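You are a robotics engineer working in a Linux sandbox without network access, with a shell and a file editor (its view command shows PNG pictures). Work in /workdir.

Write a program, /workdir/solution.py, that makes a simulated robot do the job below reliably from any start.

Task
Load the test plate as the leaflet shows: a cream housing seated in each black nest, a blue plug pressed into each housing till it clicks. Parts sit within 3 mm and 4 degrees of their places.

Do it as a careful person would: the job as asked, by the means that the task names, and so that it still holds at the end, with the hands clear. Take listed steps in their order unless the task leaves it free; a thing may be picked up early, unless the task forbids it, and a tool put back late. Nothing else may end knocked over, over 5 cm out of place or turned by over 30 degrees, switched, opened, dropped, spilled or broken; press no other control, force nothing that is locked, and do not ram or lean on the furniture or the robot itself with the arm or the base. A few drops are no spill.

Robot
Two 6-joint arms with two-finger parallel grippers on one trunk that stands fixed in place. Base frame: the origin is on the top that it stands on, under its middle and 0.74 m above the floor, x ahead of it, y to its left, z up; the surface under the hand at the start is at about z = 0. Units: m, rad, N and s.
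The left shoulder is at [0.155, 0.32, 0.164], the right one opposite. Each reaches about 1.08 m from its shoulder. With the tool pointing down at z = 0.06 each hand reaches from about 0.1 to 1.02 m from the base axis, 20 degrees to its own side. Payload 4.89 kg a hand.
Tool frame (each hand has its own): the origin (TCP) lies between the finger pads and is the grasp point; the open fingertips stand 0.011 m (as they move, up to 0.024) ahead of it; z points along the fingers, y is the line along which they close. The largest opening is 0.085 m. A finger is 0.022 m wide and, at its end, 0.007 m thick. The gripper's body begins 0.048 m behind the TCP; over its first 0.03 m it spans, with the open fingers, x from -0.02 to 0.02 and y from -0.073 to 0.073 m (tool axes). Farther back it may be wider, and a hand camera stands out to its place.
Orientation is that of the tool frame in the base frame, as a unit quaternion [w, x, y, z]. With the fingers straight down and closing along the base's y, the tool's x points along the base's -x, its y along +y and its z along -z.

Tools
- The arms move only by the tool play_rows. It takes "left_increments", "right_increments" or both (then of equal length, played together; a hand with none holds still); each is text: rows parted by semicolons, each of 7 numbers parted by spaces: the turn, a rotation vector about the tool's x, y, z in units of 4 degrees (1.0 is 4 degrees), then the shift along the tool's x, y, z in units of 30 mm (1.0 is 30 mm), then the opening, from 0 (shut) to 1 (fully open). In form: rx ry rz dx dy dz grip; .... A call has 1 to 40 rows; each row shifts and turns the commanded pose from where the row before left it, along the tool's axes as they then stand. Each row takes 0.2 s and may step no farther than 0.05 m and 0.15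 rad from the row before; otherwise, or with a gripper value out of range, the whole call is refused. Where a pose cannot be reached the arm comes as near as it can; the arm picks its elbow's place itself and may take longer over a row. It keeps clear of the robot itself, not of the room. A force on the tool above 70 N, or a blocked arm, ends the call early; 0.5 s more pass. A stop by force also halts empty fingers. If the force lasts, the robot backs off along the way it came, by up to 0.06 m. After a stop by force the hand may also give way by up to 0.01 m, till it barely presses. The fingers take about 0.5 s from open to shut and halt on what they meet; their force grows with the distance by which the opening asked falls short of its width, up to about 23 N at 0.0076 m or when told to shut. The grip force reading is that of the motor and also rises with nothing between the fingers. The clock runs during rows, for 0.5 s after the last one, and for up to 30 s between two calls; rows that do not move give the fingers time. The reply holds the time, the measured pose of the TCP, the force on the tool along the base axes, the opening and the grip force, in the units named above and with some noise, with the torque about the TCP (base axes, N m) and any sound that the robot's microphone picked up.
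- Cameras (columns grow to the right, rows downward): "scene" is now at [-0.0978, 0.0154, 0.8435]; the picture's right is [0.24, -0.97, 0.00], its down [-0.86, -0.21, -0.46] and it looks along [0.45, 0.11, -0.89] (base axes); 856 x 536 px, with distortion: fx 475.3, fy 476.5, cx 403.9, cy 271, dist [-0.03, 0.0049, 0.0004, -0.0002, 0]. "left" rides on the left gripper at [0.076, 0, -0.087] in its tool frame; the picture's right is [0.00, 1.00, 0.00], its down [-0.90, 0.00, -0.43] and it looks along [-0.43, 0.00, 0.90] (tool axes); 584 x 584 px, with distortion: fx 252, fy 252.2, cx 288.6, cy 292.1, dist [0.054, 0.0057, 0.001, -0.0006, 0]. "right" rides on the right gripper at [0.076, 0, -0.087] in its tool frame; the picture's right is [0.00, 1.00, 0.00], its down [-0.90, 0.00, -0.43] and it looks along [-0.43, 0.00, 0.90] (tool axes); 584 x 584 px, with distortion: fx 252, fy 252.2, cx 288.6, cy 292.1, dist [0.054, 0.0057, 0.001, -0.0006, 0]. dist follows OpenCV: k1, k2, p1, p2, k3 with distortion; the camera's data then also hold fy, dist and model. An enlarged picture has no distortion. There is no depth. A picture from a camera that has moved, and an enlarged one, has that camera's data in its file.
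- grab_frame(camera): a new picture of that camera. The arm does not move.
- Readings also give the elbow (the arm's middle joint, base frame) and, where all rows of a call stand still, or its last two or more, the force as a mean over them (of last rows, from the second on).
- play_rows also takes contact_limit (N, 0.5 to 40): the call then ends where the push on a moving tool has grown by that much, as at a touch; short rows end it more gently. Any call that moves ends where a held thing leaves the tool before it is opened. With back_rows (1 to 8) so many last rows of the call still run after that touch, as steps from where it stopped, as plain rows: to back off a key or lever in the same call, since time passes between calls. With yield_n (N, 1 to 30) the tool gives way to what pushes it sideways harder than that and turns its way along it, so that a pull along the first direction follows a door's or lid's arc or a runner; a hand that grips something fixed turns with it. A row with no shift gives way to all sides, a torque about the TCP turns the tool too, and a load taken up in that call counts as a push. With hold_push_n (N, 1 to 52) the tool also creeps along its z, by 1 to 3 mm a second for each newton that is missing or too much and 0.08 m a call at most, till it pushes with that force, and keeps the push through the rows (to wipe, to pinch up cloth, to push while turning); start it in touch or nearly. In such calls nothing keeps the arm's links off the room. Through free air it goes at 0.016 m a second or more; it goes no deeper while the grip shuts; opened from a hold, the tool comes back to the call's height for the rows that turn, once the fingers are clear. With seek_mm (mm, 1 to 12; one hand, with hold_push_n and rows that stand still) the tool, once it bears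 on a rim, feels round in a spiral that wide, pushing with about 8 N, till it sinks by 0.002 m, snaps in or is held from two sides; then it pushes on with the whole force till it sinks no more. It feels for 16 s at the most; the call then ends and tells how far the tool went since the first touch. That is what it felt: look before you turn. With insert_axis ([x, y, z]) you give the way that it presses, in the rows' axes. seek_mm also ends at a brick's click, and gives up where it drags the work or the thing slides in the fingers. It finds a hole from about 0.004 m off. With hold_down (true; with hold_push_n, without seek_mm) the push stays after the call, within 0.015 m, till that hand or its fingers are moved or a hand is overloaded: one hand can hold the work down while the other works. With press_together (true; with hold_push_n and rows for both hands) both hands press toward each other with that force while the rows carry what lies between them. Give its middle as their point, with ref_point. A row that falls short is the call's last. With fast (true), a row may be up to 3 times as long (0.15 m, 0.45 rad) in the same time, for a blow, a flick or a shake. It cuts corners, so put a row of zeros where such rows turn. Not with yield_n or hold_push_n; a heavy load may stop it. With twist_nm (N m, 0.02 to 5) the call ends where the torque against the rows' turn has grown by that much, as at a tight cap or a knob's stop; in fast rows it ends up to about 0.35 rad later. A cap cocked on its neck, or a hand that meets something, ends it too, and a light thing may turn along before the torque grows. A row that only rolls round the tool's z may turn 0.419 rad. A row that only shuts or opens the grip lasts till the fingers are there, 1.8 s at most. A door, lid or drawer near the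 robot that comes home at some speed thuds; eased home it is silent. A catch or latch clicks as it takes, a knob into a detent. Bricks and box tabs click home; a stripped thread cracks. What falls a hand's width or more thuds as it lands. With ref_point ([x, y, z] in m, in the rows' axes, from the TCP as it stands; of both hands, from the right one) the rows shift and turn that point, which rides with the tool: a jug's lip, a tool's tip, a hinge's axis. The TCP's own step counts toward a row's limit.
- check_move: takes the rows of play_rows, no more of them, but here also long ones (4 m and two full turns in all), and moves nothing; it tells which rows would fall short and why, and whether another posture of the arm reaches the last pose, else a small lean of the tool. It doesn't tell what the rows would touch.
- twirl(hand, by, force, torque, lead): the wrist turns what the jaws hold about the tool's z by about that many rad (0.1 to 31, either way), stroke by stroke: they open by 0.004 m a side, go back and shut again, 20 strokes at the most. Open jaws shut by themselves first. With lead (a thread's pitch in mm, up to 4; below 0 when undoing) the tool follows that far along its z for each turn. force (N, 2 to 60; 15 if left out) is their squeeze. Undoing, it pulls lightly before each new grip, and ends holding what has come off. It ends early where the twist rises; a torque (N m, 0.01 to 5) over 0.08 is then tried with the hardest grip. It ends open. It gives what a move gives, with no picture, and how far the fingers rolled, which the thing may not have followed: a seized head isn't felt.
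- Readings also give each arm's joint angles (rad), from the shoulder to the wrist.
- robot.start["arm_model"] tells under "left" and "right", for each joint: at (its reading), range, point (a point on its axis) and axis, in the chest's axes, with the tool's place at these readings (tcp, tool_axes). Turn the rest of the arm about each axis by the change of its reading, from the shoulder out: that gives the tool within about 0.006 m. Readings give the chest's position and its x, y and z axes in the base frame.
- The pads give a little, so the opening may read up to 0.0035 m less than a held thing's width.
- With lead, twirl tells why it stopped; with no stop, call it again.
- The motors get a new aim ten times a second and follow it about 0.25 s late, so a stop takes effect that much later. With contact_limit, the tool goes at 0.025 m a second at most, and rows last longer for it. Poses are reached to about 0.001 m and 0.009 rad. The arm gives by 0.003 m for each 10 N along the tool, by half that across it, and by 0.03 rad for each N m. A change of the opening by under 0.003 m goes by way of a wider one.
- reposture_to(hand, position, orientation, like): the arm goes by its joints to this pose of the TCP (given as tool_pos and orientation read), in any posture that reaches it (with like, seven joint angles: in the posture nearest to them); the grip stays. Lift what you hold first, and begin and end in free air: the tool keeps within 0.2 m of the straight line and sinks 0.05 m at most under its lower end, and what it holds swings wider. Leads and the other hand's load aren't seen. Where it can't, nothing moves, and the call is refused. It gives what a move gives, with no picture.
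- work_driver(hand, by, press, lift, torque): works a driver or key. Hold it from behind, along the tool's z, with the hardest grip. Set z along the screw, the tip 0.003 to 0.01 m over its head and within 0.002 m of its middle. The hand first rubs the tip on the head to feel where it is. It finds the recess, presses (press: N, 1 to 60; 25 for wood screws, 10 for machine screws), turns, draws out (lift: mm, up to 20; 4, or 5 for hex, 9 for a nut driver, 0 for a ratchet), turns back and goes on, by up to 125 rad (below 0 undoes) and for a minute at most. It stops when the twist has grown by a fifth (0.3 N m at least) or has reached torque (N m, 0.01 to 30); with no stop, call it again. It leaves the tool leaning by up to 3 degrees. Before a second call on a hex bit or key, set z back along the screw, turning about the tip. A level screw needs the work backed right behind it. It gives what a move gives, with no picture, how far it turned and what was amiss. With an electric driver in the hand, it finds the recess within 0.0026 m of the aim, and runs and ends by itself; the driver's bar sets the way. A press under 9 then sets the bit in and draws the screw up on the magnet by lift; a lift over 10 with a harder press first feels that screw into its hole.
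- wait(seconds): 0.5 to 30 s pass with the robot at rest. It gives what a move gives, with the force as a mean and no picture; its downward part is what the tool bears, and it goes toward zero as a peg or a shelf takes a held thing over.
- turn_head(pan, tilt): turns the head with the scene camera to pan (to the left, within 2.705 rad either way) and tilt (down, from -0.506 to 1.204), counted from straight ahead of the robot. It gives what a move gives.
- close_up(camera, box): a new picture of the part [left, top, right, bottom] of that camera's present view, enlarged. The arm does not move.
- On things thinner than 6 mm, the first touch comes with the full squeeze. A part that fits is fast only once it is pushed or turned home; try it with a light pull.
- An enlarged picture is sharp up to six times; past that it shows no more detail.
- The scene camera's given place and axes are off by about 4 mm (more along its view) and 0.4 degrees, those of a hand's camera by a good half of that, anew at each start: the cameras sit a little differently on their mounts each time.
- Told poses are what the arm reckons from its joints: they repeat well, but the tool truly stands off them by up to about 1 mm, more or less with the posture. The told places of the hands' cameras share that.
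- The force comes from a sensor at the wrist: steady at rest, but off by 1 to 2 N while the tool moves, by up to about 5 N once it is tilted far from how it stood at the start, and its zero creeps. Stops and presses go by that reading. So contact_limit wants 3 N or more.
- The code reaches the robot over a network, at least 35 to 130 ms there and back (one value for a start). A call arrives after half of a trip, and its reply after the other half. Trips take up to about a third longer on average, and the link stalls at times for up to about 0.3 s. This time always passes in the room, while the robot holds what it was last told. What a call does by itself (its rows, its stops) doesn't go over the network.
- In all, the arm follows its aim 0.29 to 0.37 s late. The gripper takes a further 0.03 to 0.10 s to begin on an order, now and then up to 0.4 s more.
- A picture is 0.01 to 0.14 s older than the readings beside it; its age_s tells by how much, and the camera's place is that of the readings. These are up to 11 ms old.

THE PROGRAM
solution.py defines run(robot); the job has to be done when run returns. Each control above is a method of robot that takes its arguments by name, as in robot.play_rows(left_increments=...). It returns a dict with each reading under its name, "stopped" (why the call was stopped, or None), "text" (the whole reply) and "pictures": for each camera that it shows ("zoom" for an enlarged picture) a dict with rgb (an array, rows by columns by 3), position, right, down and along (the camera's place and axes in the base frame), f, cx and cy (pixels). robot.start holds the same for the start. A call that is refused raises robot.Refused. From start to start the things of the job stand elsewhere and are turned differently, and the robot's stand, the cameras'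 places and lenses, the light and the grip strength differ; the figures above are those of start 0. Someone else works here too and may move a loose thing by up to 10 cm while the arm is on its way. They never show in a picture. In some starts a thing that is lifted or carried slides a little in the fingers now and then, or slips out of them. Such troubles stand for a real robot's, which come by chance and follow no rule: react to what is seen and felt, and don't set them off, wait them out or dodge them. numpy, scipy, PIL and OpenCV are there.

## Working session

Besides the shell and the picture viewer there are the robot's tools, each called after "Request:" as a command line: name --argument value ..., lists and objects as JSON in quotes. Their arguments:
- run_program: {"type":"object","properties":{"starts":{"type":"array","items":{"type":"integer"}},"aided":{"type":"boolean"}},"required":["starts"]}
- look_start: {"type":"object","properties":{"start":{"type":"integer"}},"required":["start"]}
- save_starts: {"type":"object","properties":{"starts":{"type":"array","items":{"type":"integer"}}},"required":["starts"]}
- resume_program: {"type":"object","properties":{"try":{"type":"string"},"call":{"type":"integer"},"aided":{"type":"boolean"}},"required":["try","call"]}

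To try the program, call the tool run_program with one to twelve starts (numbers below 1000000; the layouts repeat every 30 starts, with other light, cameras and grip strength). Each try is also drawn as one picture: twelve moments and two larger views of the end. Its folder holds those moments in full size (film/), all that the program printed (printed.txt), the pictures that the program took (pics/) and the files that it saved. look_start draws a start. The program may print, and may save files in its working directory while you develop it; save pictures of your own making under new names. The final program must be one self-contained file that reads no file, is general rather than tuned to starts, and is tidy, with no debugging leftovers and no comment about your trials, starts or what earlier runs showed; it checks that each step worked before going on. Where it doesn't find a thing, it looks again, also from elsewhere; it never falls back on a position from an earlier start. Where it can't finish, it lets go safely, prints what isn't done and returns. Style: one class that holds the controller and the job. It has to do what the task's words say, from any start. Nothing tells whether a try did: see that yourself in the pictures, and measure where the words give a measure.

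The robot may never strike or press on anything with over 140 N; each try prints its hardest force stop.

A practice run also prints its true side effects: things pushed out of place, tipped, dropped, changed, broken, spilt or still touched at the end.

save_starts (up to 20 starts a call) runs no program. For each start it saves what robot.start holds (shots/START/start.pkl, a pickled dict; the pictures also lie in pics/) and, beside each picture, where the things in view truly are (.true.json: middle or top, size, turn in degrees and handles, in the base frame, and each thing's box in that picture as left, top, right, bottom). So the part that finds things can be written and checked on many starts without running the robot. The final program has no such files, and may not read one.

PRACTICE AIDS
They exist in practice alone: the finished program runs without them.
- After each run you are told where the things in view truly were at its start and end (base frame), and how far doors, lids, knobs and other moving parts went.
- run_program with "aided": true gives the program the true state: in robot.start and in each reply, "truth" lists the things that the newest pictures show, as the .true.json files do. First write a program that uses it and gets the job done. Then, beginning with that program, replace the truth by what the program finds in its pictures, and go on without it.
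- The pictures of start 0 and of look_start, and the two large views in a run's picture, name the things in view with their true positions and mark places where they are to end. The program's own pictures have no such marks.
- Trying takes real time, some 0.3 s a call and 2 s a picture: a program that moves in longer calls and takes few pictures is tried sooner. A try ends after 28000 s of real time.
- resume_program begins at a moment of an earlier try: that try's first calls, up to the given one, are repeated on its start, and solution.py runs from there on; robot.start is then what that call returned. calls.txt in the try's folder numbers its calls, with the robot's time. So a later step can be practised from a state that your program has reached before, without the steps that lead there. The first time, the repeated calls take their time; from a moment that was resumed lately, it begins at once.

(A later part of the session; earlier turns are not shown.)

```bash
cd /workdir && cat dev/lib0.py && cat dev/vt.py && cat dev/g4.py && cat dev/e6.py
```

```text
import numpy as np, cv2, pickle, time
from scipy.spatial.transform import Rotation as Rot
def pose(R=np.eye(3),p=(0,0,0)):
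    T=np.eye(4);T[:3,:3]=R;T[:3,3]=p;return T
def rv(v): return Rot.from_rotvec(v).as_matrix()
def unit(v): v=np.asarray(v,float);return v/np.linalg.norm(v)
DOWN=np.diag([-1.,1,-1])
def down(p,yaw=0,pitch=0,roll=0):
    return pose(rv([0,0,yaw])@DOWN@rv([0,pitch,0])@rv([roll,0,0]),p)
CAMR=np.array([[0,1,0],[-.9026,0,-.4304],[-.4304,0,.9026]]).T
CAM=pose(CAMR,[.076,0,-.087])
def lookat(eye,tgt,dn):
    z=unit(np.subtract(tgt,eye));x=unit(np.cross(dn,z));y=np.cross(z,x)
    return pose(np.c_[x,y,z],eye)@np.linalg.inv(CAM)
def wrap(a): return (a+np.pi)%(2*np.pi)-np.pi
LO=np.array([-2.967,-1.658,.035,-1.152,-2.967,-3.054]);HI=np.array([2.967,1.955,2.862,4.765,2.967,3.054])
def fk(hand,q):
    s=-1 if hand=='left' else 1
    a=s*q[0];h=np.array([np.cos(a),np.sin(a),0]);n=np.array([-h[1],h[0],0]);ez=np.array([0,0,1.])
    B=np.array([.06,-s*.42,.164]);d=lambda t:h*np.sin(t)+ez*np.cos(t)
    w1=B+s*.007*n+.425*d(q[1])+.392*d(q[1]+q[2]);w2=w1+s*.127*n
    t=q[1]+q[2]-q[3];u=h*np.cos(t)-ez*np.sin(t);v=-d(t)
    z=v*np.sin(q[4])+s*n*np.cos(q[4])
    x0=-u;y0=np.cross(z,x0);r=s*q[5]
    x=x0*np.cos(r)+y0*np.sin(r)
    return pose(np.c_[x,np.cross(z,x),z],w2+.1*u+.242*z)
def ik(hand,T):
    s=-1 if hand=='left' else 1
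    z=T[:3,2];B=np.array([.06,-s*.42,.164]);W=T[:3,3]-.242*z-B
    D=np.hypot(W[0],W[1])
    if D<.135: return None
    a=np.arctan2(W[1],W[0])-s*np.arcsin(.134/D)
    h=np.array([np.cos(a),np.sin(a),0]);n=np.array([-h[1],h[0],0])
    u=unit(np.cross(z,n));t=np.arctan2(-u[2],u@h);w=W-.1*u;r,zz=w@h,w[2]
    c=(r*r+zz*zz-.425**2-.392**2)/(2*.425*.392)
    if abs(c)>1: return None
    q3=np.arccos(c);q2=np.arctan2(r,zz)-np.arctan2(.392*np.sin(q3),.425+.392*c)
    q5=np.arccos(s*n@z);x=T[:3,0]
    q=np.array([wrap(s*a),q2,q3,wrap(q2+q3-t-1.8)+1.8,q5,s*np.arctan2(x@np.cross(z,-u),-x@u)])
    return q
class Dev:
    def __init__(s,robot):
        s.robot=robot;s.r=robot.start;s.grip={'left':1.,'right':1.};s.log=[]
    def T(s,h):
        w,x,y,z=s.r[h+'_orientation'];return pose(Rot.from_quat([x,y,z,w]).as_matrix(),s.r[h+'_tool_pos'])
    def rows(s,h,path,grip=None):
        g=s.grip[h] if grip is None else grip
        T=s.T(h);out=[]
        for P in path:
            D=np.linalg.inv(T)@P;T=P
            out.append(' '.join('%.5f'%v for v in [*Rot.from_matrix(D[:3,:3]).as_rotvec()/np.radians(4),*D[:3,3]/.03,g]))
        return ';'.join(out)
    def play(s,h,path,grip=None,**k):
        if grip is not None: s.grip[h]=grip
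        for i in range(0,len(path),40):
            s.r=s.robot.play_rows(**{h+'_increments':s.rows(h,path[i:i+40])},**k)
            if s.r['stopped']: print('STOP',s.r['stopped']);break
        return s.r
    def linepath(s,A,B,step=.03):
        w=Rot.from_matrix(A[:3,:3].T@B[:3,:3]).as_rotvec();d=B[:3,3]-A[:3,3]
        n=int(max(np.linalg.norm(d)/step,np.linalg.norm(w)/.12))+1
        return [pose(A[:3,:3]@rv(w*i/n),A[:3,3]+d*i/n) for i in range(1,n+1)]
    def line(s,h,B,step=.03,**k):
        return s.play(h,s.linepath(s.T(h),B,step)+[B],**k)
    def joint(s,h,B,**k):
        q0=ik(h,s.T(h));q1=ik(h,B)
        assert q1 is not None and (q1>LO).all() and (q1<HI).all(),q1
        P=[fk(h,q0+(q1-q0)*t) for t in np.linspace(0,1,400)];path=[];L=P[0]
        for X in P:
            if np.linalg.norm(X[:3,3]-L[:3,3])>.04 or Rot.from_matrix(L[:3,:3].T@X[:3,:3]).magnitude()>.125: path.append(X);L=X
        r=s.play(h,path+[B,B],**k)
        e=np.linalg.norm(s.T(h)[:3,3]-B[:3,3])
        if e>.002: print('short',e,r['text'])
        return r
    def setgrip(s,h,g): return s.play(h,[s.T(h)],grip=g)
    def shot(s,cam,tag,tgt=None,rad=None,box=None):
        if tgt is None and box is None:
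            r=s.robot.grab_frame(camera=cam);p=r['pictures'][cam];s.last=p
        else:
            if box is None:
                if cam=='scene': c=s.scene
                else:
                    C=s.T(cam)@CAM;c=dict(s.robot.start['pictures'][cam]) if cam in s.robot.start['pictures'] else dict(f=252,cx=290,cy=290);c.update(position=C[:3,3],right=C[:3,0],down=C[:3,1],along=C[:3,2])
                d=np.subtract(tgt,c['position']);z=d@c['along'];u=c['cx']+c['f']*(d@c['right'])/z;v=c['cy']+c['f']*(d@c['down'])/z;k=c['f']*rad/z
                box=[max(0,u-k),max(0,v-k),u+k,v+k]
            r=s.robot.close_up(camera=cam,box=[int(b) for b in box]);p=r['pictures']['zoom']
        if cam=='scene' and 'dist' in p: s.scene=p
        s.log.append(dict(tag=tag,cam=cam,pic=p,truth=r.get('truth'),T={h:s.T(h) for h in('left','right')},op={h:s.r[h+'_opening'] for h in('left','right')}))
        return p
    def save(s): pickle.dump(s.log,open('log.pkl','wb'))
    def show(s,h,msg=''):
        r=s.r;print(msg,r['t'],r[h+'_tool_pos'],r[h+'_orientation'],'F',r[h+'_ft_force'],'M',r[h+'_wrist_torque'],'op',r[h+'_opening'],r[h+'_gripper_force'],r['stopped'],[l for l in r['text'].split('\n') if not l.startswith(('left','right','chest','head','t:'))])
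from p1_geom import *
import pickle
from rect import tile
def mkview(p,E=np.eye(4)):
    C=pose(Rotation.from_matrix(np.c_[p['right'],p['down'],p['along']]).as_matrix(),p['position'])@E
    rgb=p['rgb'].astype(np.float32)
    clear=np.zeros(rgb.shape[:2],np.float32);clear[3:-3,3:-3]=1
    return Record(eye=C[:3,3],axes=C[:3,:3],focal=np.array([p['f'],p.get('fy',p['f'])]),centre=np.array([p['cx'],p['cy']]),dist=p.get('dist'),rgb=p['rgb'],
      tones=np.log(cv2.GaussianBlur(rgb,(0,0),.8)+30),clear=clear,colours={})
def draw(view,items,covers=(),scale=1,crop=None):
    im=cv2.resize(view.rgb,None,fx=scale,fy=scale,interpolation=cv2.INTER_CUBIC)
    for m,T in items:
        pts,_,_=visible_edges(m,T,view,[*covers,*[(a,b) for a,b in items if b is not T]])
        if not len(pts): continue
        for u,v in (project(view,place(T,pts))[0]+.5)*scale-.5: cv2.circle(im,(int(u*16),int(v*16)),14,(255,0,0),-1,cv2.LINE_AA,4)
    return im
FINE=[(r*MM,None) for r in (4,3,2,2,1.5,1.2,1.2)]
from rect import *
import re,itertools
P=pickle.load(open('../runs/010_start84/probe.pkl','rb'))
def caps(hand,q):
    s=-1 if hand=='left' else 1
    a=s*q[0];h=np.array([np.cos(a),np.sin(a),0]);n=s*np.array([-h[1],h[0],0]);ez=np.array([0,0,1.])
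    B=np.array([.06,-s*.42,.164]);d=lambda t:h*np.sin(t)+ez*np.cos(t)
    E=B+.425*d(q[1]);w1=E+.007*n+.392*d(q[1]+q[2]);w2=w1+.127*n
    t=q[1]+q[2]-q[3];u=h*np.cos(t)-ez*np.sin(t);z=fk(hand,q)[:3,2];W=w2+.1*u
    return dict(base=(B-.164*ez,B+.02*ez,.06),sh=(B+.038*n,B+.158*n,.06),up=(B+.138*n,B+.138*n+.4*d(q[1]),.05),el=(E+.027*n,E+.147*n,.055),
      fore=(E+.007*n,w1,.038),w1=(w1-.02*n,w1+.12*n,.04),w2=(w2-.01*u,w2+.11*u,.04),w3=(W-.02*z,W+.06*z,.04))
def bx(x,y,z): return np.array(list(itertools.product(np.linspace(*x,3),np.linspace(*y,3),np.linspace(*z,3))))/1000
G={'cam':bx((-12.5,12.5),(-12.5,12.5),(-25,0))/1@CAMR.T+[.076,0,-.087],'box':bx((-58,-38),(-19,19),(-120,-80)),
 'body':np.array([[.0375*np.cos(a),.0375*np.sin(a),z] for a in np.arange(16)*np.pi/8 for z in (-.14,-.12,-.1)]),
 'link':np.vstack([bx((-14,14),(60,73),(-92,-40)),bx((-14,14),(-73,-60),(-92,-40))]),'pad':np.vstack([bx((-11,11),(43,52),(-27,11)),bx((-11,11),(-52,-43),(-27,11))])}
def dist(X,c):
    a,b,r=c;t=np.clip((X-a)@(b-a)/((b-a)@(b-a)),0,1);return (np.linalg.norm(X-a-t[:,None]*(b-a),axis=1)-r).min()
rows=[]
for tag,h,A,B,text,ql,qr in P:
    m=re.search(r"\(row 10: the arm would meet (the robot's body|the other arm); short by ([\d.]+) m",text)
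    if not m or 'row 9' in text: continue
    T=B.copy();T[:3,3]-=unit(B[:3,3]-A[:3,3])*float(m[2]);q=ik(h,T)
    if q is None: continue
    C=caps(h,q);parts={k:(v@T[:3,:3].T+T[:3,3],0) for k,v in G.items()}
    for k in ('w1','w2','w3','fore'): parts[k]=(np.linspace(C[k][0],C[k][1],12),C[k][2])
    if tag=='own': O={k:C[k] for k in ('base','sh','up')};parts.pop('fore')
    elif tag=='other':
        O=caps('left',ql)
        if 'body' in m[1]: continue
    else:
        if 'other' in m[1]: continue
        O={'foot':(np.array([0,0,0.]),np.array([0,0,.12]),.05),'pole':(np.array([0,0,.15]),np.array([-.1,0,.85]),.015)}
    best=min((dist(X,c)-r,k,o) for k,(X,r) in parts.items() for o,c in O.items())
    rows.append((tag,best[1],best[2],round(best[0]*1000),round(T[2,3],2),np.round(T[:2,3],3)))
import collections
D=collections.defaultdict(list)
for r in rows: D[r[:3]].append((r[3],r[4]) if r[0]=='pole' else r[3])
for k in sorted(D): print(k,[(a,float(b)) for a,b in sorted(D[k])] if k[0]=='pole' else sorted(D[k]))
import re
def run(robot):
    d=Dev(robot);rng=np.random.default_rng(0);out=[]
    d.shot('scene','s0')
    d.joint('left',down((.35,.75,.35),1.0))
    d.joint('right',down((.35,-.3,.35),0))
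    def probe(h,A,B,tag):
        q0=ik(h,d.T(h));qa=ik(h,A)
        if qa is None or not((qa>LO).all() and (qa<HI).all()):return
        Hh=pose(p=(0,0,max(0,.3-A[2,3])))@A;qh=ik(h,Hh)
        if qh is None:return
        path=[fk(h,q0+(qh-q0)*t) for t in np.linspace(0,1,9)[1:]]+[A,B]
        try:r=robot.check_move(**{h+'_increments':d.rows(h,path)})
        except robot.Refused as e: print(e);return
        out.append((tag,h,A,B,r['text'],ik('left',d.T('left')),ik('right',d.T('right'))))
    for i in range(170):
        a=rng.uniform(-1.6,1.6);z=rng.choice([.015,.06,.1,.16,.25]);e=np.array([np.cos(a),np.sin(a),0]);b=np.array([.06,.42,z])
        R=down((0,0,0),a+rng.uniform(-3,3))[:3,:3]
        if i%2: R=rv(np.r_[rng.normal(0,.25,2),0])@R
        probe('left',pose(R,b+.33*e),pose(R,b+.05*e),'own')
    for i in range(50):
        a=rng.uniform(-1.5,0);z=rng.choice([.015,.06,.1,.2]);e=np.array([np.cos(a),np.sin(a),0]);b=np.array([.06,.42,z])
        R=down((0,0,0),1+rng.uniform(-2.8,2.8))[:3,:3]
        probe('right',pose(R,b+.36*e),pose(R,b+.02*e),'other')
    for i in range(70):
        z=rng.choice([.015,.06,.1,.2,.3,.4]);y=rng.uniform(-.15,.15);h='right' if i%2 else 'left'
        if h=='left' : d.grip[h]=1
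        R=down((0,0,0),(1 if h=='right' else -1)+rng.uniform(-2.5,2.5))[:3,:3]
        probe(h,pose(R,(.25,y,z)),pose(R,(-.1,y,z)),'pole')
    pickle.dump(out,open('probe.pkl','wb'))
    h='right'
    for e,c,dn in [((.3,-.2,.3),(-.05,0,.25),(0,1,0)),((.0,-.22,.35),(-.0,0,.2),(1,0,0))]:
        for dd in (dn,(0,0,1),(-1,0,0),(1,0,0),(0,-1,0)):
            T=lookat(e,c,dd);q=ik(h,T)
            if q is not None and (q>LO).all() and (q<HI).all() and q[4]>.4:
                d.joint(h,T);d.shot(h,'pole');break
    d.joint(h,down((.25,-.15,.25),0))
    c=np.array([.171,-.063,.013])
    for e,dn in [((.171,-.063,.2),(1,0,0)),((.171,-.19,.13),(0,1,0)),((.171,-.25,.11),(0,1,0))]:
        T=lookat(e,c,dn);print(T[:3,3],ik(h,T));d.joint(h,T);d.shot(h,'plug',c,.03)
    d.save()
```

View /workdir/start0/pics/000_scene.png

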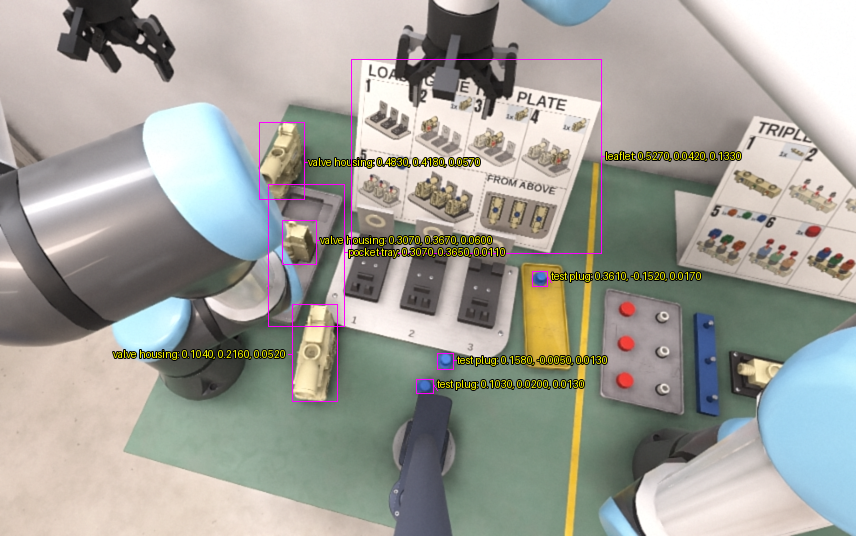

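View /workdir/dev/fit_h.png

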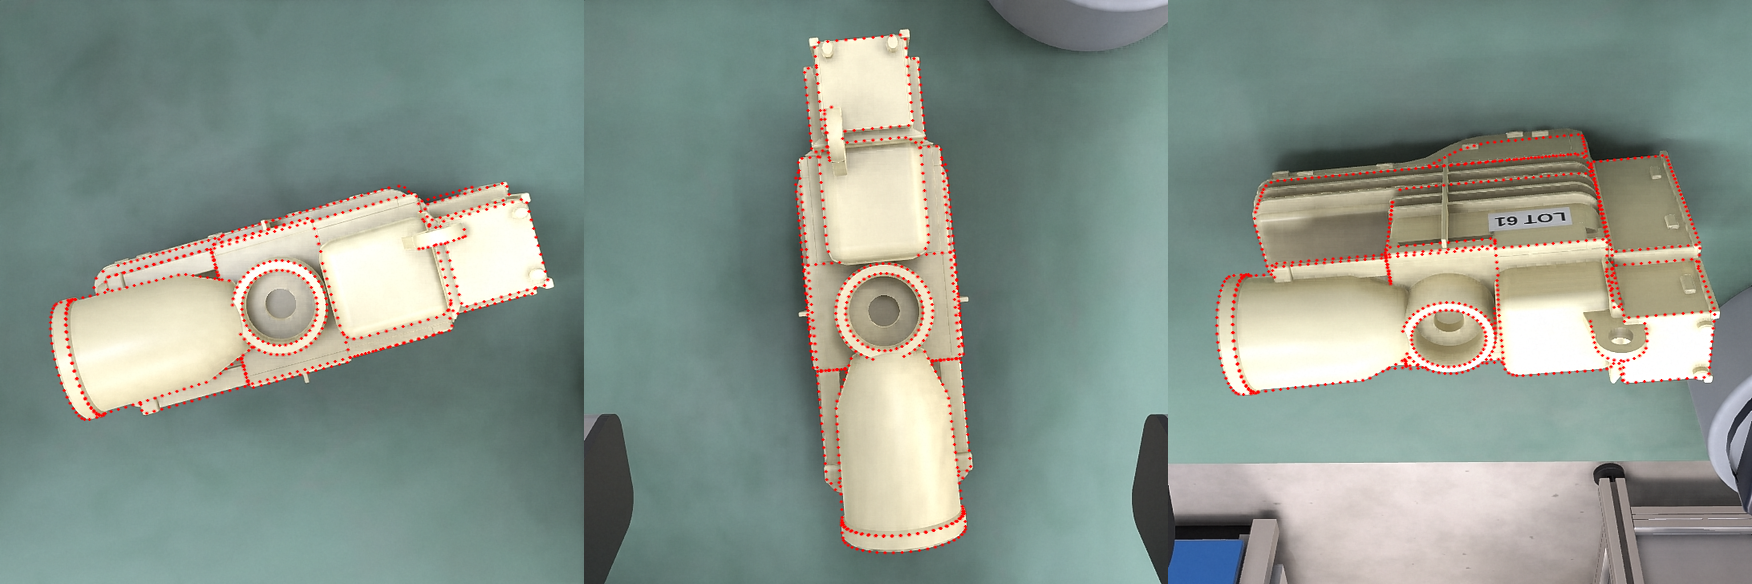

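View /workdir/dev/fit_p.png

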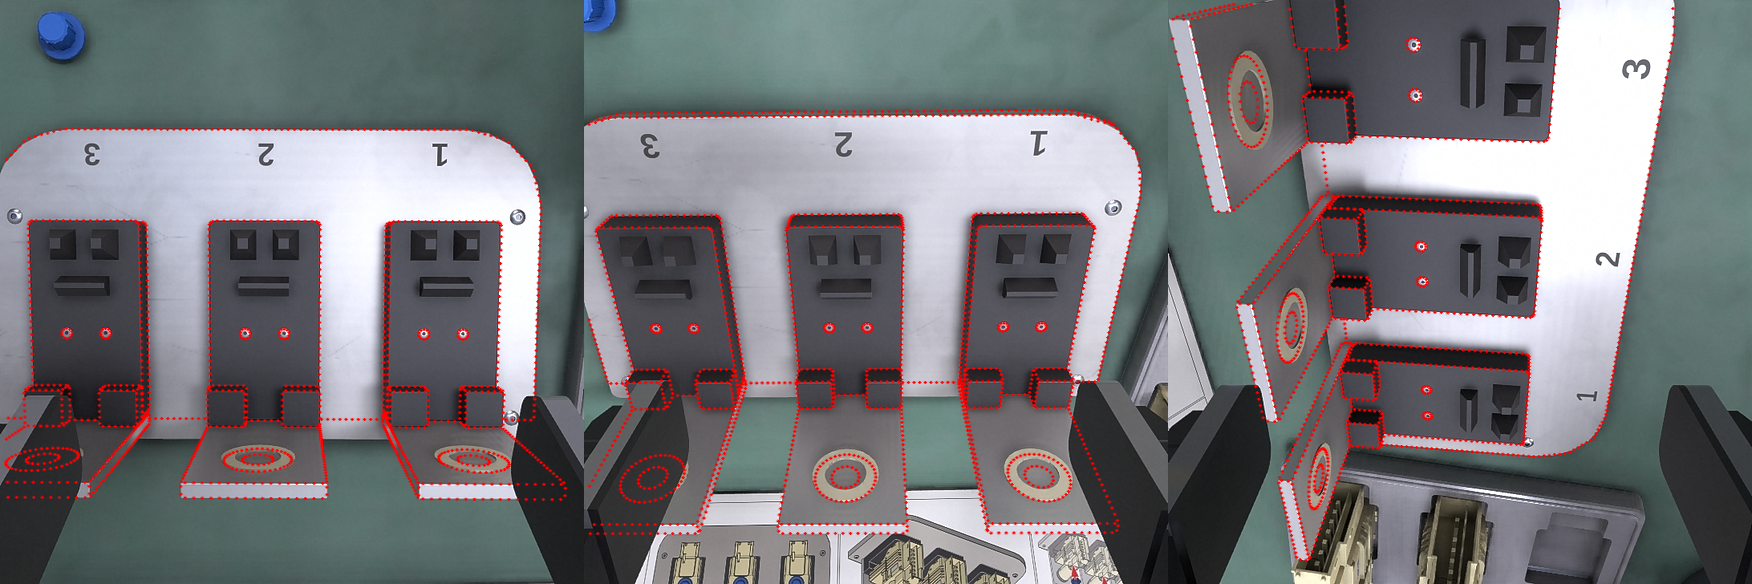

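```bash
cd /workdir/dev && cat g6.py rect.py sheet.py mont.py; cat ../shots/3/pics/000_scene.true.json; cat ../shots/3/pics/000_left.json; ls ../shots/3/pics
```

```text
from vt import *
import time,sys,json,glob
L6=pickle.load(open('../runs/006_start24/log.pkl','rb'));L9=pickle.load(open('../runs/009_start84/log.pkl','rb'));L5=pickle.load(open('../runs/005_start24/log.pkl','rb'))
def H(p):
    g=Record(**p)
    return shape(solids=[
        [(x, y, z) for x, z in ((g.fx, 0), (g.f1, 0), (0, g.f2), (g.f3, 14), (g.fx, 14)) for y in (-g.fy, g.fy)],
        block((g.mx0, g.mx1), (-g.my, g.my), (33, g.mz)),
        block((g.mx0, g.px1), (-g.py, g.py), (g.pz0, g.mz+.2)),
        block((g.cx0, g.cx1), (-g.cy, g.cy), (g.cz0, g.cz1)),
        block((g.ux0, g.ux1), (-g.uy, g.uy), (g.cz1, g.uz)),
        block((g.ax, g.mx0), (-g.ay, g.ay), (g.az-1.8, g.az)),
        turned(0, (0, g.tz), (g.tx0, g.tr), (g.tx1, g.tr)),
        turned(2, (g.Px,0), (66, g.Pr), (g.Pz, g.Pr))],
      soft=[rounded((g.sx, 46), (-g.sy, g.sy), 7, (g.sz0, g.sz1)) + rounded((g.sx, 46), (-g.fy, g.fy), 5, (g.sz,)),
        rounded((g.mx0, 46), (-g.ry, g.ry),4, (32, g.rz)),
        turned(0, (0, g.tz), (g.tx1, g.r1), (g.x2, g.r2), (-17.5, g.r3)),
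        rounded((g.bx0, g.bx1), (-g.by, g.by), 4, (66, g.bz-2.5)) + rounded((g.bx0+1.5, g.bx1), (-g.by+2, g.by-2), 3, (g.bz,)),
        turned(1, (g.lx, g.lz), (g.ly0, g.lr), (g.ly1, g.lr)) + block((g.lx-g.lr, g.lx+g.lr), (g.ly0, g.ly1), (85,))],
      circles=[(2, 1, (g.Px,0), g.Pz, g.Pi), (0, -1, (0, g.tz), g.tx0, g.ti)])
hp=dict(fx=47,f1=9,f2=3.5,f3=-11,fy=23.5,mx0=-22,mx1=46.5,my=22.3,mz=66.3,px1=11,py=23.3,pz0=63,cx0=47,cx1=73.5,cy=18,cz0=11,cz1=67,ux0=47,ux1=72.5,uy=12.8,uz=92.5,ax=-57,ay=22.5,az=66.8,tz=70.3,tx0=-74,tr=19.2,tx1=-68.7,Px=-5.2,Pr=14.3,Pz=80.6,Pi=11.6,ti=15.2,sx=-70.5,sy=25.3,sz0=19,sz1=32,sz=14.3,ry=25.3,rz=44.5,r1=17.8,x2=-34,r2=17.5,r3=10.5,bx0=10.5,bx1=45.5,by=15,bz=85.5,lx=44.5,lz=96.3,ly0=8.3,ly1=12,lr=7.3)
def PL(p):
    g=Record(**p)
    return shape(solids=[rounded((g.x0, 20), (-g.y, g.y), g.r, (0, g.z)) + block((g.x1,), (-g.y, g.y), (0, g.z))]
    + [np.add(s, (0, y, 0)) for y in (110,0,-110) for s in (rounded((g.n0, g.n1), (-g.ny, g.ny), 3, (g.z, g.nz)),block((g.b0, g.n1), (g.by, g.ny), (g.nz, g.bz)),block((g.b0, g.n1), (-g.ny, -g.by), (g.nz, g.bz)),block((g.u0, g.u1), (-g.uy, g.uy), (g.z, g.uz)))],
    circles=[m for y in (110,0,-110) for m in ((2, 1, (0, y - 12), g.nz+.3, g.sr), (2, 1, (0, y + 12), g.nz+.3, g.sr),(0, -1, (y, g.rz), g.u0-.3, g.r1), (0, -1, (y, g.rz), g.u0-.3, g.r2))],spacing=4)
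pp=dict(x0=-127,x1=57,y=170,r=45,z=12,n0=-67.5,n1=54.5,ny=33,nz=30,b0=33,by=11,bz=43,u0=54.8,u1=62,uy=33,uz=133,sr=3.1,rz=100.5,r1=17.5,r2=11)
def PG(p):
    g=Record(**p)
    return shape(solids=[turned(2, (0, 0), (g.f0, g.fr), (g.f1, g.fr))],soft=[turned(2, (0, 0), (0, g.s0), (2, g.s1), (g.f0, g.s1)),turned(2, (0, 0), (g.f1, g.k0), (25, g.k1), (26, g.k2))],circles=[(2, 1, (0, 0), 26, g.k2)], spacing=1.5)
gp=dict(f0=7,f1=9.5,fr=14.5,s0=10,s1=11.2,k0=9.2,k1=9.2,k2=7.9)
which=sys.argv[1]
if which=='h':
    jobs=[(L6[i],shift(.083,.148,0)@turn(z=np.radians(-85))) for i in (1,2,3,4,5,6)]+[(L9[i],shift(.335,.0648,.031)@turn(z=np.pi)) for i in (21,22,23,24,25)]
    G=shift(.0093,0,.068)@turn(x=np.pi);jobs+=[(L9[i],L9[i]['T']['right']@inverse(G)) for i in (4,5,6,7,8,9,12)]
    build,p,fixed=H,hp,('cx1',)
elif which=='p':
    jobs=[(L5[i],shift(.3546,.0645,0)) for i in (2,4,6,8,10)];build,p,fixed=PL,pp,('nz',)
else:
    jobs=[]
    for n in (294,296):
        j=json.load(open(f'../runs/010_start84/pics/{n}_zoom.json'));j['rgb']=cv2.imread(f'../runs/010_start84/pics/{n}_zoom.png')[:,:,::-1].copy();jobs.append((dict(pic=j,tag=''),shift(.171,-.063,0)))
    build,p,fixed=PG,gp,('fr',)
V=[];P=[]
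for l,T0 in jobs:
    v=mkview(l['pic'])
    if l['tag']=='hs': v.clear*=cv2.erode((v.rgb.max(2)>70).astype(np.float32),np.ones((5,5)))
    V.append(v);P.append(T0)
def score(p):
    m=build(p);s=[]
    for v,T in zip(V,P):
        _,_,o,c=find_edges(m,T,v,(),1.2*MM,None);s.append(np.mean(np.minimum(2*c,1)*np.exp(-(o/.0006)**2)))
    return np.mean(s)
for it,st in enumerate((.8,.5,.3,.2)):
    m=build(p);P=[fit(m,T,[v],([.02]*3 if which!='g' else [.002]*3)+[.004]*3,FINE[0 if it==0 else 3:])[0] for v,T in zip(V,P)]
    s0=score(p);print(it,s0,flush=True)
    for k in p:
        if k in fixed: continue
        for sg in (1,-1):
            moved=False
            for _ in range(3):
                q=dict(p);q[k]=round(p[k]+sg*st,2);s=score(q)
                if s>s0+2e-4: p,s0,moved=q,s,True
                else: break
            if moved:break
print(s0,p)
for (l,T0),T in zip(jobs,P): D=inverse(T0)@T;print(np.round(np.degrees(rotation_of(D)),1),np.round(D[:3,3]*1000,1))
tile([draw(v,[(build(p),T)]) for v,T in zip(V,P)][:3],f'fit_{which}.png',3)
from lib0 import *
def camT(p): return pose(Rot.from_matrix(np.c_[p['right'],p['down'],p['along']]).as_matrix(),p['position'])
def proj(p,C,X):
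    Y=(X-C[:3,3])@C[:3,:3];return Y[...,:2]/Y[...,2:]*p['f']+[p['cx'],p['cy']]
def rect(p,C,T,axes,val,ra,rb,s=5,label=''):
    a=np.arange(ra[0],ra[1],1/s);b=np.arange(rb[1],rb[0],-1/s);A,B=np.meshgrid(a,b)
    X=np.zeros(A.shape+(3,));X[...,axes[0]]=A;X[...,axes[1]]=B;X[...,3-sum(axes)]=val
    uv=proj(p,C,(X/1000)@T[:3,:3].T+T[:3,3]).astype(np.float32)
    im=cv2.remap(p['rgb'],uv[...,0],uv[...,1],cv2.INTER_CUBIC)
    return im
def grid(im,ra,rb,s,label='',gamma=1):
    im=(255*(im/255.)**gamma).astype(np.uint8);o=im.copy()
    for a in range(-(-ra[0]//10)*10,ra[1],10):
        u=int(round((a-ra[0])*s));cv2.line(o,(u,0),(u,im.shape[0]),(0,90,255),1)
    for b in range(-(-rb[0]//10)*10,rb[1],10):
        v=int(round((rb[1]-b)*s));cv2.line(o,(0,v),(im.shape[1],v),(0,90,255),1)
    o=cv2.addWeighted(o,.35,im,.65,0)
    for a in range(-(-ra[0]//10)*10,ra[1],10): cv2.putText(o,str(a),(int((a-ra[0])*s)-8,12),0,.4,(255,0,0),1)
    for b in range(-(-rb[0]//10)*10,rb[1],10): cv2.putText(o,str(b),(0,int((rb[1]-b)*s)+4),0,.4,(255,0,0),1)
    cv2.putText(o,label,(30,im.shape[0]-8),0,.6,(255,0,255),2)
    return o
def tile(ims,out,cols):
    h=max(i.shape[0] for i in ims);w=max(i.shape[1] for i in ims);ims=[np.pad(i,((0,h-i.shape[0]),(0,w-i.shape[1]),(0,0))) for i in ims]
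    while len(ims)%cols: ims.append(ims[0]*0)
    cv2.imwrite(out,np.vstack([np.hstack(ims[i:i+cols]) for i in range(0,len(ims),cols)])[:,:,::-1])
import sys,pickle,cv2,numpy as np
def sheet(ims,out,cols=3,h=520):
    ims=[cv2.resize(i,(int(i.shape[1]*h/i.shape[0]),h),interpolation=cv2.INTER_AREA) for i in ims]
    w=max(i.shape[1] for i in ims);ims=[np.pad(i,((0,0),(0,w-i.shape[1]),(0,0))) for i in ims]
    while len(ims)%cols: ims.append(ims[0]*0)
    cv2.imwrite(out,np.vstack([np.hstack(ims[i:i+cols]) for i in range(0,len(ims),cols)])[:,:,::-1])
if __name__=='__main__':
    L=pickle.load(open(sys.argv[1]+'/log.pkl','rb'))
    ims=[]
    for i,l in enumerate(L):
        if l['tag'] in sys.argv[2].split(','):
            im=l['pic']['rgb'].copy();cv2.putText(im,str(i),(5,30),0,1,(255,0,0),2);ims.append(im)
    sheet(ims,'/workdir/dev/a.png',int(sys.argv[3]) if len(sys.argv)>3 else 3,int(sys.argv[4]) if len(sys.argv)>4 else 520)
import pickle,cv2,numpy as np,json
for g in range(5):
    ims=[]
    for s in range(g*6,g*6+6):
        d=pickle.load(open(f'shots/{s}/start.pkl','rb'))
        im=d['pictures']['scene']['rgb'][:,:,::-1].copy()
        cv2.putText(im,str(s),(10,40),0,1.3,(0,0,255),3)
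        ims.append(im)
    cv2.imwrite(f'dev/m{g}.png',np.vstack([np.hstack(ims[i:i+2]) for i in (0,2,4)]))
for s in range(30):
    T={}
    for c in ('scene','left','right'):
        for t in json.load(open(f'shots/{s}/pics/000_{c}.true.json'))['things']:
            T[(t['name'],tuple(t['centre']))]=t
    d=pickle.load(open(f'shots/{s}/start.pkl','rb'))
    print('==',s,d['left_tool_pos'],d['right_tool_pos'],d['head pan, tilt'])
    for k in sorted(T):
        t=T[k]; print('   ',t['name'],t['centre'],t['yaw'],t['tilt'],t['foot_top_z'], t['size'] if 'hous' not in t['name'] and 'test plug' not in t['name'] else '')
{"time_s": 0.0, "things": [{"name": "valve housing", "centre": [0.162, 0.237, 0.052], "size": [0.148, 0.052, 0.104], "yaw": 84.0, "tilt": 0, "foot_top_z": [0.0, 0.104], "box": [302, 308, 377, 363]}, {"name": "valve housing", "centre": [0.364, 0.364, 0.06], "size": [0.148, 0.052, 0.104], "yaw": -87.0, "tilt": 0, "foot_top_z": [0.007, 0.113], "box": [284, 221, 354, 264]}, {"name": "valve housing", "centre": [0.461, 0.368, 0.06], "size": [0.148, 0.052, 0.104], "yaw": -87.0, "tilt": 0, "foot_top_z": [0.007, 0.113], "box": [300, 190, 365, 231]}, {"name": "test plug", "centre": [0.497, -0.021, 0.013], "size": [0.029, 0.029, 0.026], "yaw": 167.0, "tilt": 0, "foot_top_z": [0.0, 0.026], "box": [484, 237, 495, 248]}, {"name": "test plug", "centre": [0.482, 0.097, 0.013], "size": [0.029, 0.029, 0.026], "yaw": 58.0, "tilt": 0, "foot_top_z": [0.0, 0.026]}, {"name": "test plug", "centre": [0.422, -0.217, 0.017], "size": [0.029, 0.029, 0.026], "yaw": 88.0, "tilt": 2, "foot_top_z": [0.004, 0.031], "box": [562, 282, 575, 295]}, {"name": "pocket tray", "centre": [0.364, 0.362, 0.011], "size": [0.18, 0.296, 0.022], "yaw": -87.0, "tilt": 0, "foot_top_z": [0.0, 0.022], "box": [267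, 206, 375, 314]}, {"name": "leaflet", "centre": [0.632, 0.1, 0.133], "size": [0.42, 0.193, 0.265], "yaw": -90.0, "tilt": 0, "foot_top_z": [0.0, 0.265], "box": [367, 81, 568, 241]}]}{"position": [0.1938, 0.2784, 0.4308], "right": [-0.0014, 1.0, -0.001], "down": [0.9038, 0.0016, 0.428], "along": [0.428, -0.0003, -0.9038], "f": 252.0, "cx": 288.6, "cy": 292.1, "fy": 252.2, "dist": [0.054, 0.0057, 0.001, -0.0006, 0], "model": "radial", "age_s": 0.019}000_left.json
000_left.png
000_left.true.json
000_right.json
000_right.png
000_right.true.json
000_scene.json
000_scene.png
000_scene.true.json
```

```bash
cd /workdir && cat > dev/lay.py <<'E'
import json,pickle,numpy as np
def things(s):
    T={}
    for c in ('scene','left','right'):
        for t in json.load(open(f'/workdir/shots/{s}/pics/000_{c}.true.json'))['things']:
            T[(t['name'],tuple(t['centre']))]=t
    return [T[k] for k in sorted(T)]
if __name__=='__main__':
  for s in range(30):
    o=[]
    for t in things(s):
        c=t['centre'];n={'valve housing':'H','test plug':'p','leaflet':'L','pocket tray':'T'}.get(t['name'],t['name'])
        o.append(f"{n}({c[0]*1000:.0f},{c[1]*1000:.0f}"+(f",{t['yaw']:.0f}" if n!='p' else '')+(f",t{t['tilt']}" if t['tilt']>2 else '')+")")
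    print(s,' '.join(o))
E
python3 dev/lay.py
```

```text
0 L(527,42,-90) T(307,365,-91) p(103,20) p(158,-5) p(361,-152) H(104,216,8) H(307,367,-91) H(483,418,0,t7)
1 L(631,159,-89) plug tray(328,-135,-90) T(315,414,-93) p(138,-71) p(187,-180) p(544,-173) H(179,219,-123) H(218,420,-93) H(412,411,-93)
2 diaphragm(248,60,90) diaphragm(318,60,90) diaphragm(388,60,90) diaphragm tray(318,95,-90) plunger(248,-20,90) plunger(318,-20,90) plunger(388,-20,90) plunger holder(318,-20,-90) retaining cap(318,127,90) retaining cap(388,127,90) p(218,363) p(456,344) p(530,290) H(130,670,-129,t6) H(284,797,-90) H(381,798,-90)
3 L(632,100,-90) T(364,362,-87) p(422,-217) p(482,97) p(497,-21) H(162,237,84) H(364,364,-87) H(461,368,-87)
4 diaphragm(198,-90,90) diaphragm(268,-90,90) diaphragm(338,-90,90) diaphragm tray(268,-55,-90) plug tray(278,115,-90) plunger(268,-170,90) plunger(338,-170,90) retaining cap(198,-23,90) retaining cap(268,-23,90) retaining cap(338,-23,90) p(133,260) p(396,245) p(492,170) H(48,690,-132,t6) H(229,657,-96) H(326,648,-96)
5 diaphragm(318,-40,90) diaphragm(388,-40,90) diaphragm tray(318,-5,-90) plug tray(328,165,-90) plunger(318,-120,90) plunger(388,-120,90) T(323,690,-85) retaining cap(248,27,90) retaining cap(318,27,90) retaining cap(388,27,90) p(204,369) p(301,103) p(513,161) H(226,683,-85) H(322,692,-85) H(419,701,-85)
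6 diaphragm(248,-40,90) diaphragm(318,-40,90) diaphragm(388,-40,90) diaphragm tray(318,-5,-90) plunger(318,-120,90) plunger(388,-120,90) plunger holder(318,-120,-90) retaining cap(248,27,90) retaining cap(318,27,90) retaining cap(388,27,90) p(145,258) p(441,335,t11) p(489,234) H(167,558,-36,t11) H(221,727,-89) H(415,729,-89)
7 L(568,238,-86) plug tray(394,-127,-63) T(284,424,-87) p(162,62) p(190,-93) p(401,-128) H(135,212,-82) H(284,426,-87) H(380,432,-87)
8 L(632,150,-90) plug tray(345,-128,-107) T(335,415,-90) p(141,84) p(310,-130) p(480,125) H(187,283,-97,t5) H(335,417,-90) H(432,417,-90)
9 diaphragm(318,-340,90) diaphragm(388,-340,90) diaphragm tray(318,-305,-90) L(612,-585,-90) L(626,142,-89) plunger(318,-420,90) plunger(388,-420,90) T(359,407,-88) retaining cap(318,-273,90) retaining cap(388,-273,90) p(213,10) p(244,-69) p(443,81) H(123,260,-105) H(359,408,-88) H(456,411,-88)
10 L(599,70,-82) plug tray(349,-105,-86) T(355,418,-89) p(77,56) p(125,-117) p(332,-132) H(189,332,-139,t6) H(355,419,-89) H(452,421,-89)
11 diaphragm(318,-40,90) diaphragm(388,-40,90) diaphragm tray(318,-5,-90) plug tray(328,165,-90) plunger(318,-120,90) plunger(388,-120,90) T(342,726,-89) retaining cap(248,27,90) retaining cap(318,27,90) retaining cap(388,27,90) p(43,304) p(169,287) p(200,135) H(166,596,-3) H(342,727,-89) H(439,729,-89)
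12 diaphragm tray(318,-255,-90) L(622,143,-88) plug tray(328,-85,-90) T(342,438,-92) retaining cap(248,-223,90) retaining cap(318,-223,90) retaining cap(388,-223,90) p(191,-103) p(208,68) p(479,-2) H(181,176,158) H(342,440,-92) H(439,437,-92)
13 diaphragm(318,-390,90) diaphragm(388,-390,90) diaphragm tray(318,-355,-90) L(612,-635,-90) L(623,113,-90) plug tray(328,-185,-90) plunger(388,-470,90) T(383,360,-103) retaining cap(318,-323,90) retaining cap(388,-323,90) p(148,-195) p(163,-122) p(489,-88) H(128,275,18,t11) H(389,366,-103) H(482,341,-102)
14 diaphragm(268,-90,90) diaphragm(338,-90,90) diaphragm tray(268,-55,-90) plug tray(278,115,-90) plunger(268,-170,90) plunger(338,-170,90) T(188,648,-97) retaining cap(198,-23,90) retaining cap(268,-23,90) retaining cap(338,-23,90) p(79,198) p(417,320) p(447,53) H(92,661,-97) H(188,650,-97) H(408,432,91)
15 diaphragm(268,-90,90) diaphragm(338,-90,90) diaphragm tray(268,-55,-90) L(576,395,-91) plug tray(278,115,-90) plunger(338,-170,90) T(257,648,-86) retaining cap(198,-23,90) retaining cap(268,-23,90) retaining cap(338,-23,90) p(71,201) p(91,134) p(431,165) H(160,643,-86) H(412,369,-83) H(534,706,32)
16 diaphragm(318,-290,90) diaphragm(388,-290,90) diaphragm tray(318,-255,-90) L(612,-535,-90) L(630,194,-90) plunger(318,-370,90) plunger(388,-370,90) plunger holder(318,-370,-90) retaining cap(318,-223,90) retaining cap(388,-223,90) p(123,41) p(371,-108) p(471,213) H(193,290,-168) H(348,467,-86) H(445,474,-86)
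17 diaphragm(318,-40,90) diaphragm(388,-40,90) diaphragm tray(318,-5,-90) L(612,-285,-90) plunger(318,-120,90) plunger(388,-120,90) plunger holder(318,-120,-90) T(348,712,-85) retaining cap(318,27,90) retaining cap(388,27,90) p(99,246) p(212,419) p(454,393) H(168,633,179,t6) H(348,714,-85) H(444,722,-85)
18 L(607,42,-83) plug tray(328,-135,-90) T(356,413,-91) p(108,2) p(147,-127) p(195,-51) H(153,168,-113) H(356,414,-91) H(453,412,-91)
19 diaphragm(248,-40,90) diaphragm(318,-40,90) diaphragm(388,-40,90) diaphragm tray(318,-5,-90) L(593,525,-93) plug tray(328,165,-90) plunger(388,-120,90) retaining cap(248,27,90) retaining cap(318,27,90) retaining cap(388,27,90) p(208,270) p(330,226,t11) p(492,230) H(208,702,-91) H(305,700,-91) H(402,698,-91)
20 L(632,100,-90) plug tray(393,-170,-90) p(245,-157) p(385,-175) p(463,-118,t13) H(158,228,-11,t11) H(404,379,-90) H(480,173,82)
21 L(633,143,-90) plug tray(296,-160,-87) T(332,399,-88) retaining cap(388,-273,90) p(102,15) p(231,-188) p(481,-15) H(332,401,-88) H(429,404,-88) H(477,207,76)
22 diaphragm(198,-90,90) diaphragm(268,-90,90) diaphragm(338,-90,90) diaphragm tray(268,-55,-90) plug tray(278,115,-90) plunger(268,-170,90) plunger(338,-170,90) retaining cap(198,-23,90) retaining cap(268,-23,90) retaining cap(338,-23,90) p(116,261) p(121,139) p(405,392) H(108,637,-81) H(203,652,-81) H(299,667,-81)
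23 diaphragm(318,-340,90) diaphragm(388,-340,90) diaphragm tray(318,-305,-90) L(612,-585,-90) L(623,86,-93) plunger(318,-420,90) plunger(388,-420,90) T(290,423,-94) retaining cap(318,-273,90) retaining cap(388,-273,90) p(74,-50) p(446,42) p(482,-174) H(130,186,93) H(290,425,-94) H(387,418,-94)
24 L(629,104,-89) plug tray(328,-185,-90) T(339,358,-95) p(127,-2) p(171,-63) p(482,-150) H(83,148,-85) H(340,360,-95) H(436,352,-95)
25 diaphragm(248,-40,90) diaphragm(318,-40,90) diaphragm(388,-40,90) diaphragm tray(318,-5,-90) plug tray(328,165,-90) plunger(318,-120,90) plunger(388,-120,90) retaining cap(248,27,90) retaining cap(318,27,90) retaining cap(388,27,90) p(161,338) p(196,260) p(448,401) H(113,654,-136,t6) H(305,717,-97) H(401,706,-97)
26 L(632,150,-90) plug tray(328,-135,-90) T(353,418,-90) p(140,70) p(441,48,t11) p(507,-147) H(200,240,-94) H(256,420,-90) H(353,420,-90)
27 L(615,65,-85) plug tray(371,-148,-84) T(365,413,-85) p(98,-88) p(324,-99,t13) p(345,-169) H(192,217,99) H(365,414,-85) H(461,423,-85)
28 diaphragm(318,60,90) diaphragm(388,60,90) diaphragm tray(318,95,-90) L(612,-185,-90) plunger(248,-20,90) plunger(318,-20,90) plunger(388,-20,90) plunger holder(318,-20,-90) T(254,794,-92) retaining cap(318,127,90) retaining cap(388,127,90) p(449,380) p(476,518) H(71,723,170,t6) H(254,796,-92) H(351,793,-92)
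29 diaphragm(248,60,90) diaphragm(318,60,90) diaphragm(388,60,90) diaphragm tray(318,95,-90) plunger(248,-20,90) plunger(318,-20,90) plunger(388,-20,90) plunger holder(318,-20,-90) retaining cap(318,127,90) retaining cap(388,127,90) p(148,518) p(441,489,t11) p(528,357) H(141,809,-125,t6) H(327,815,-95) H(424,807,-95)
```

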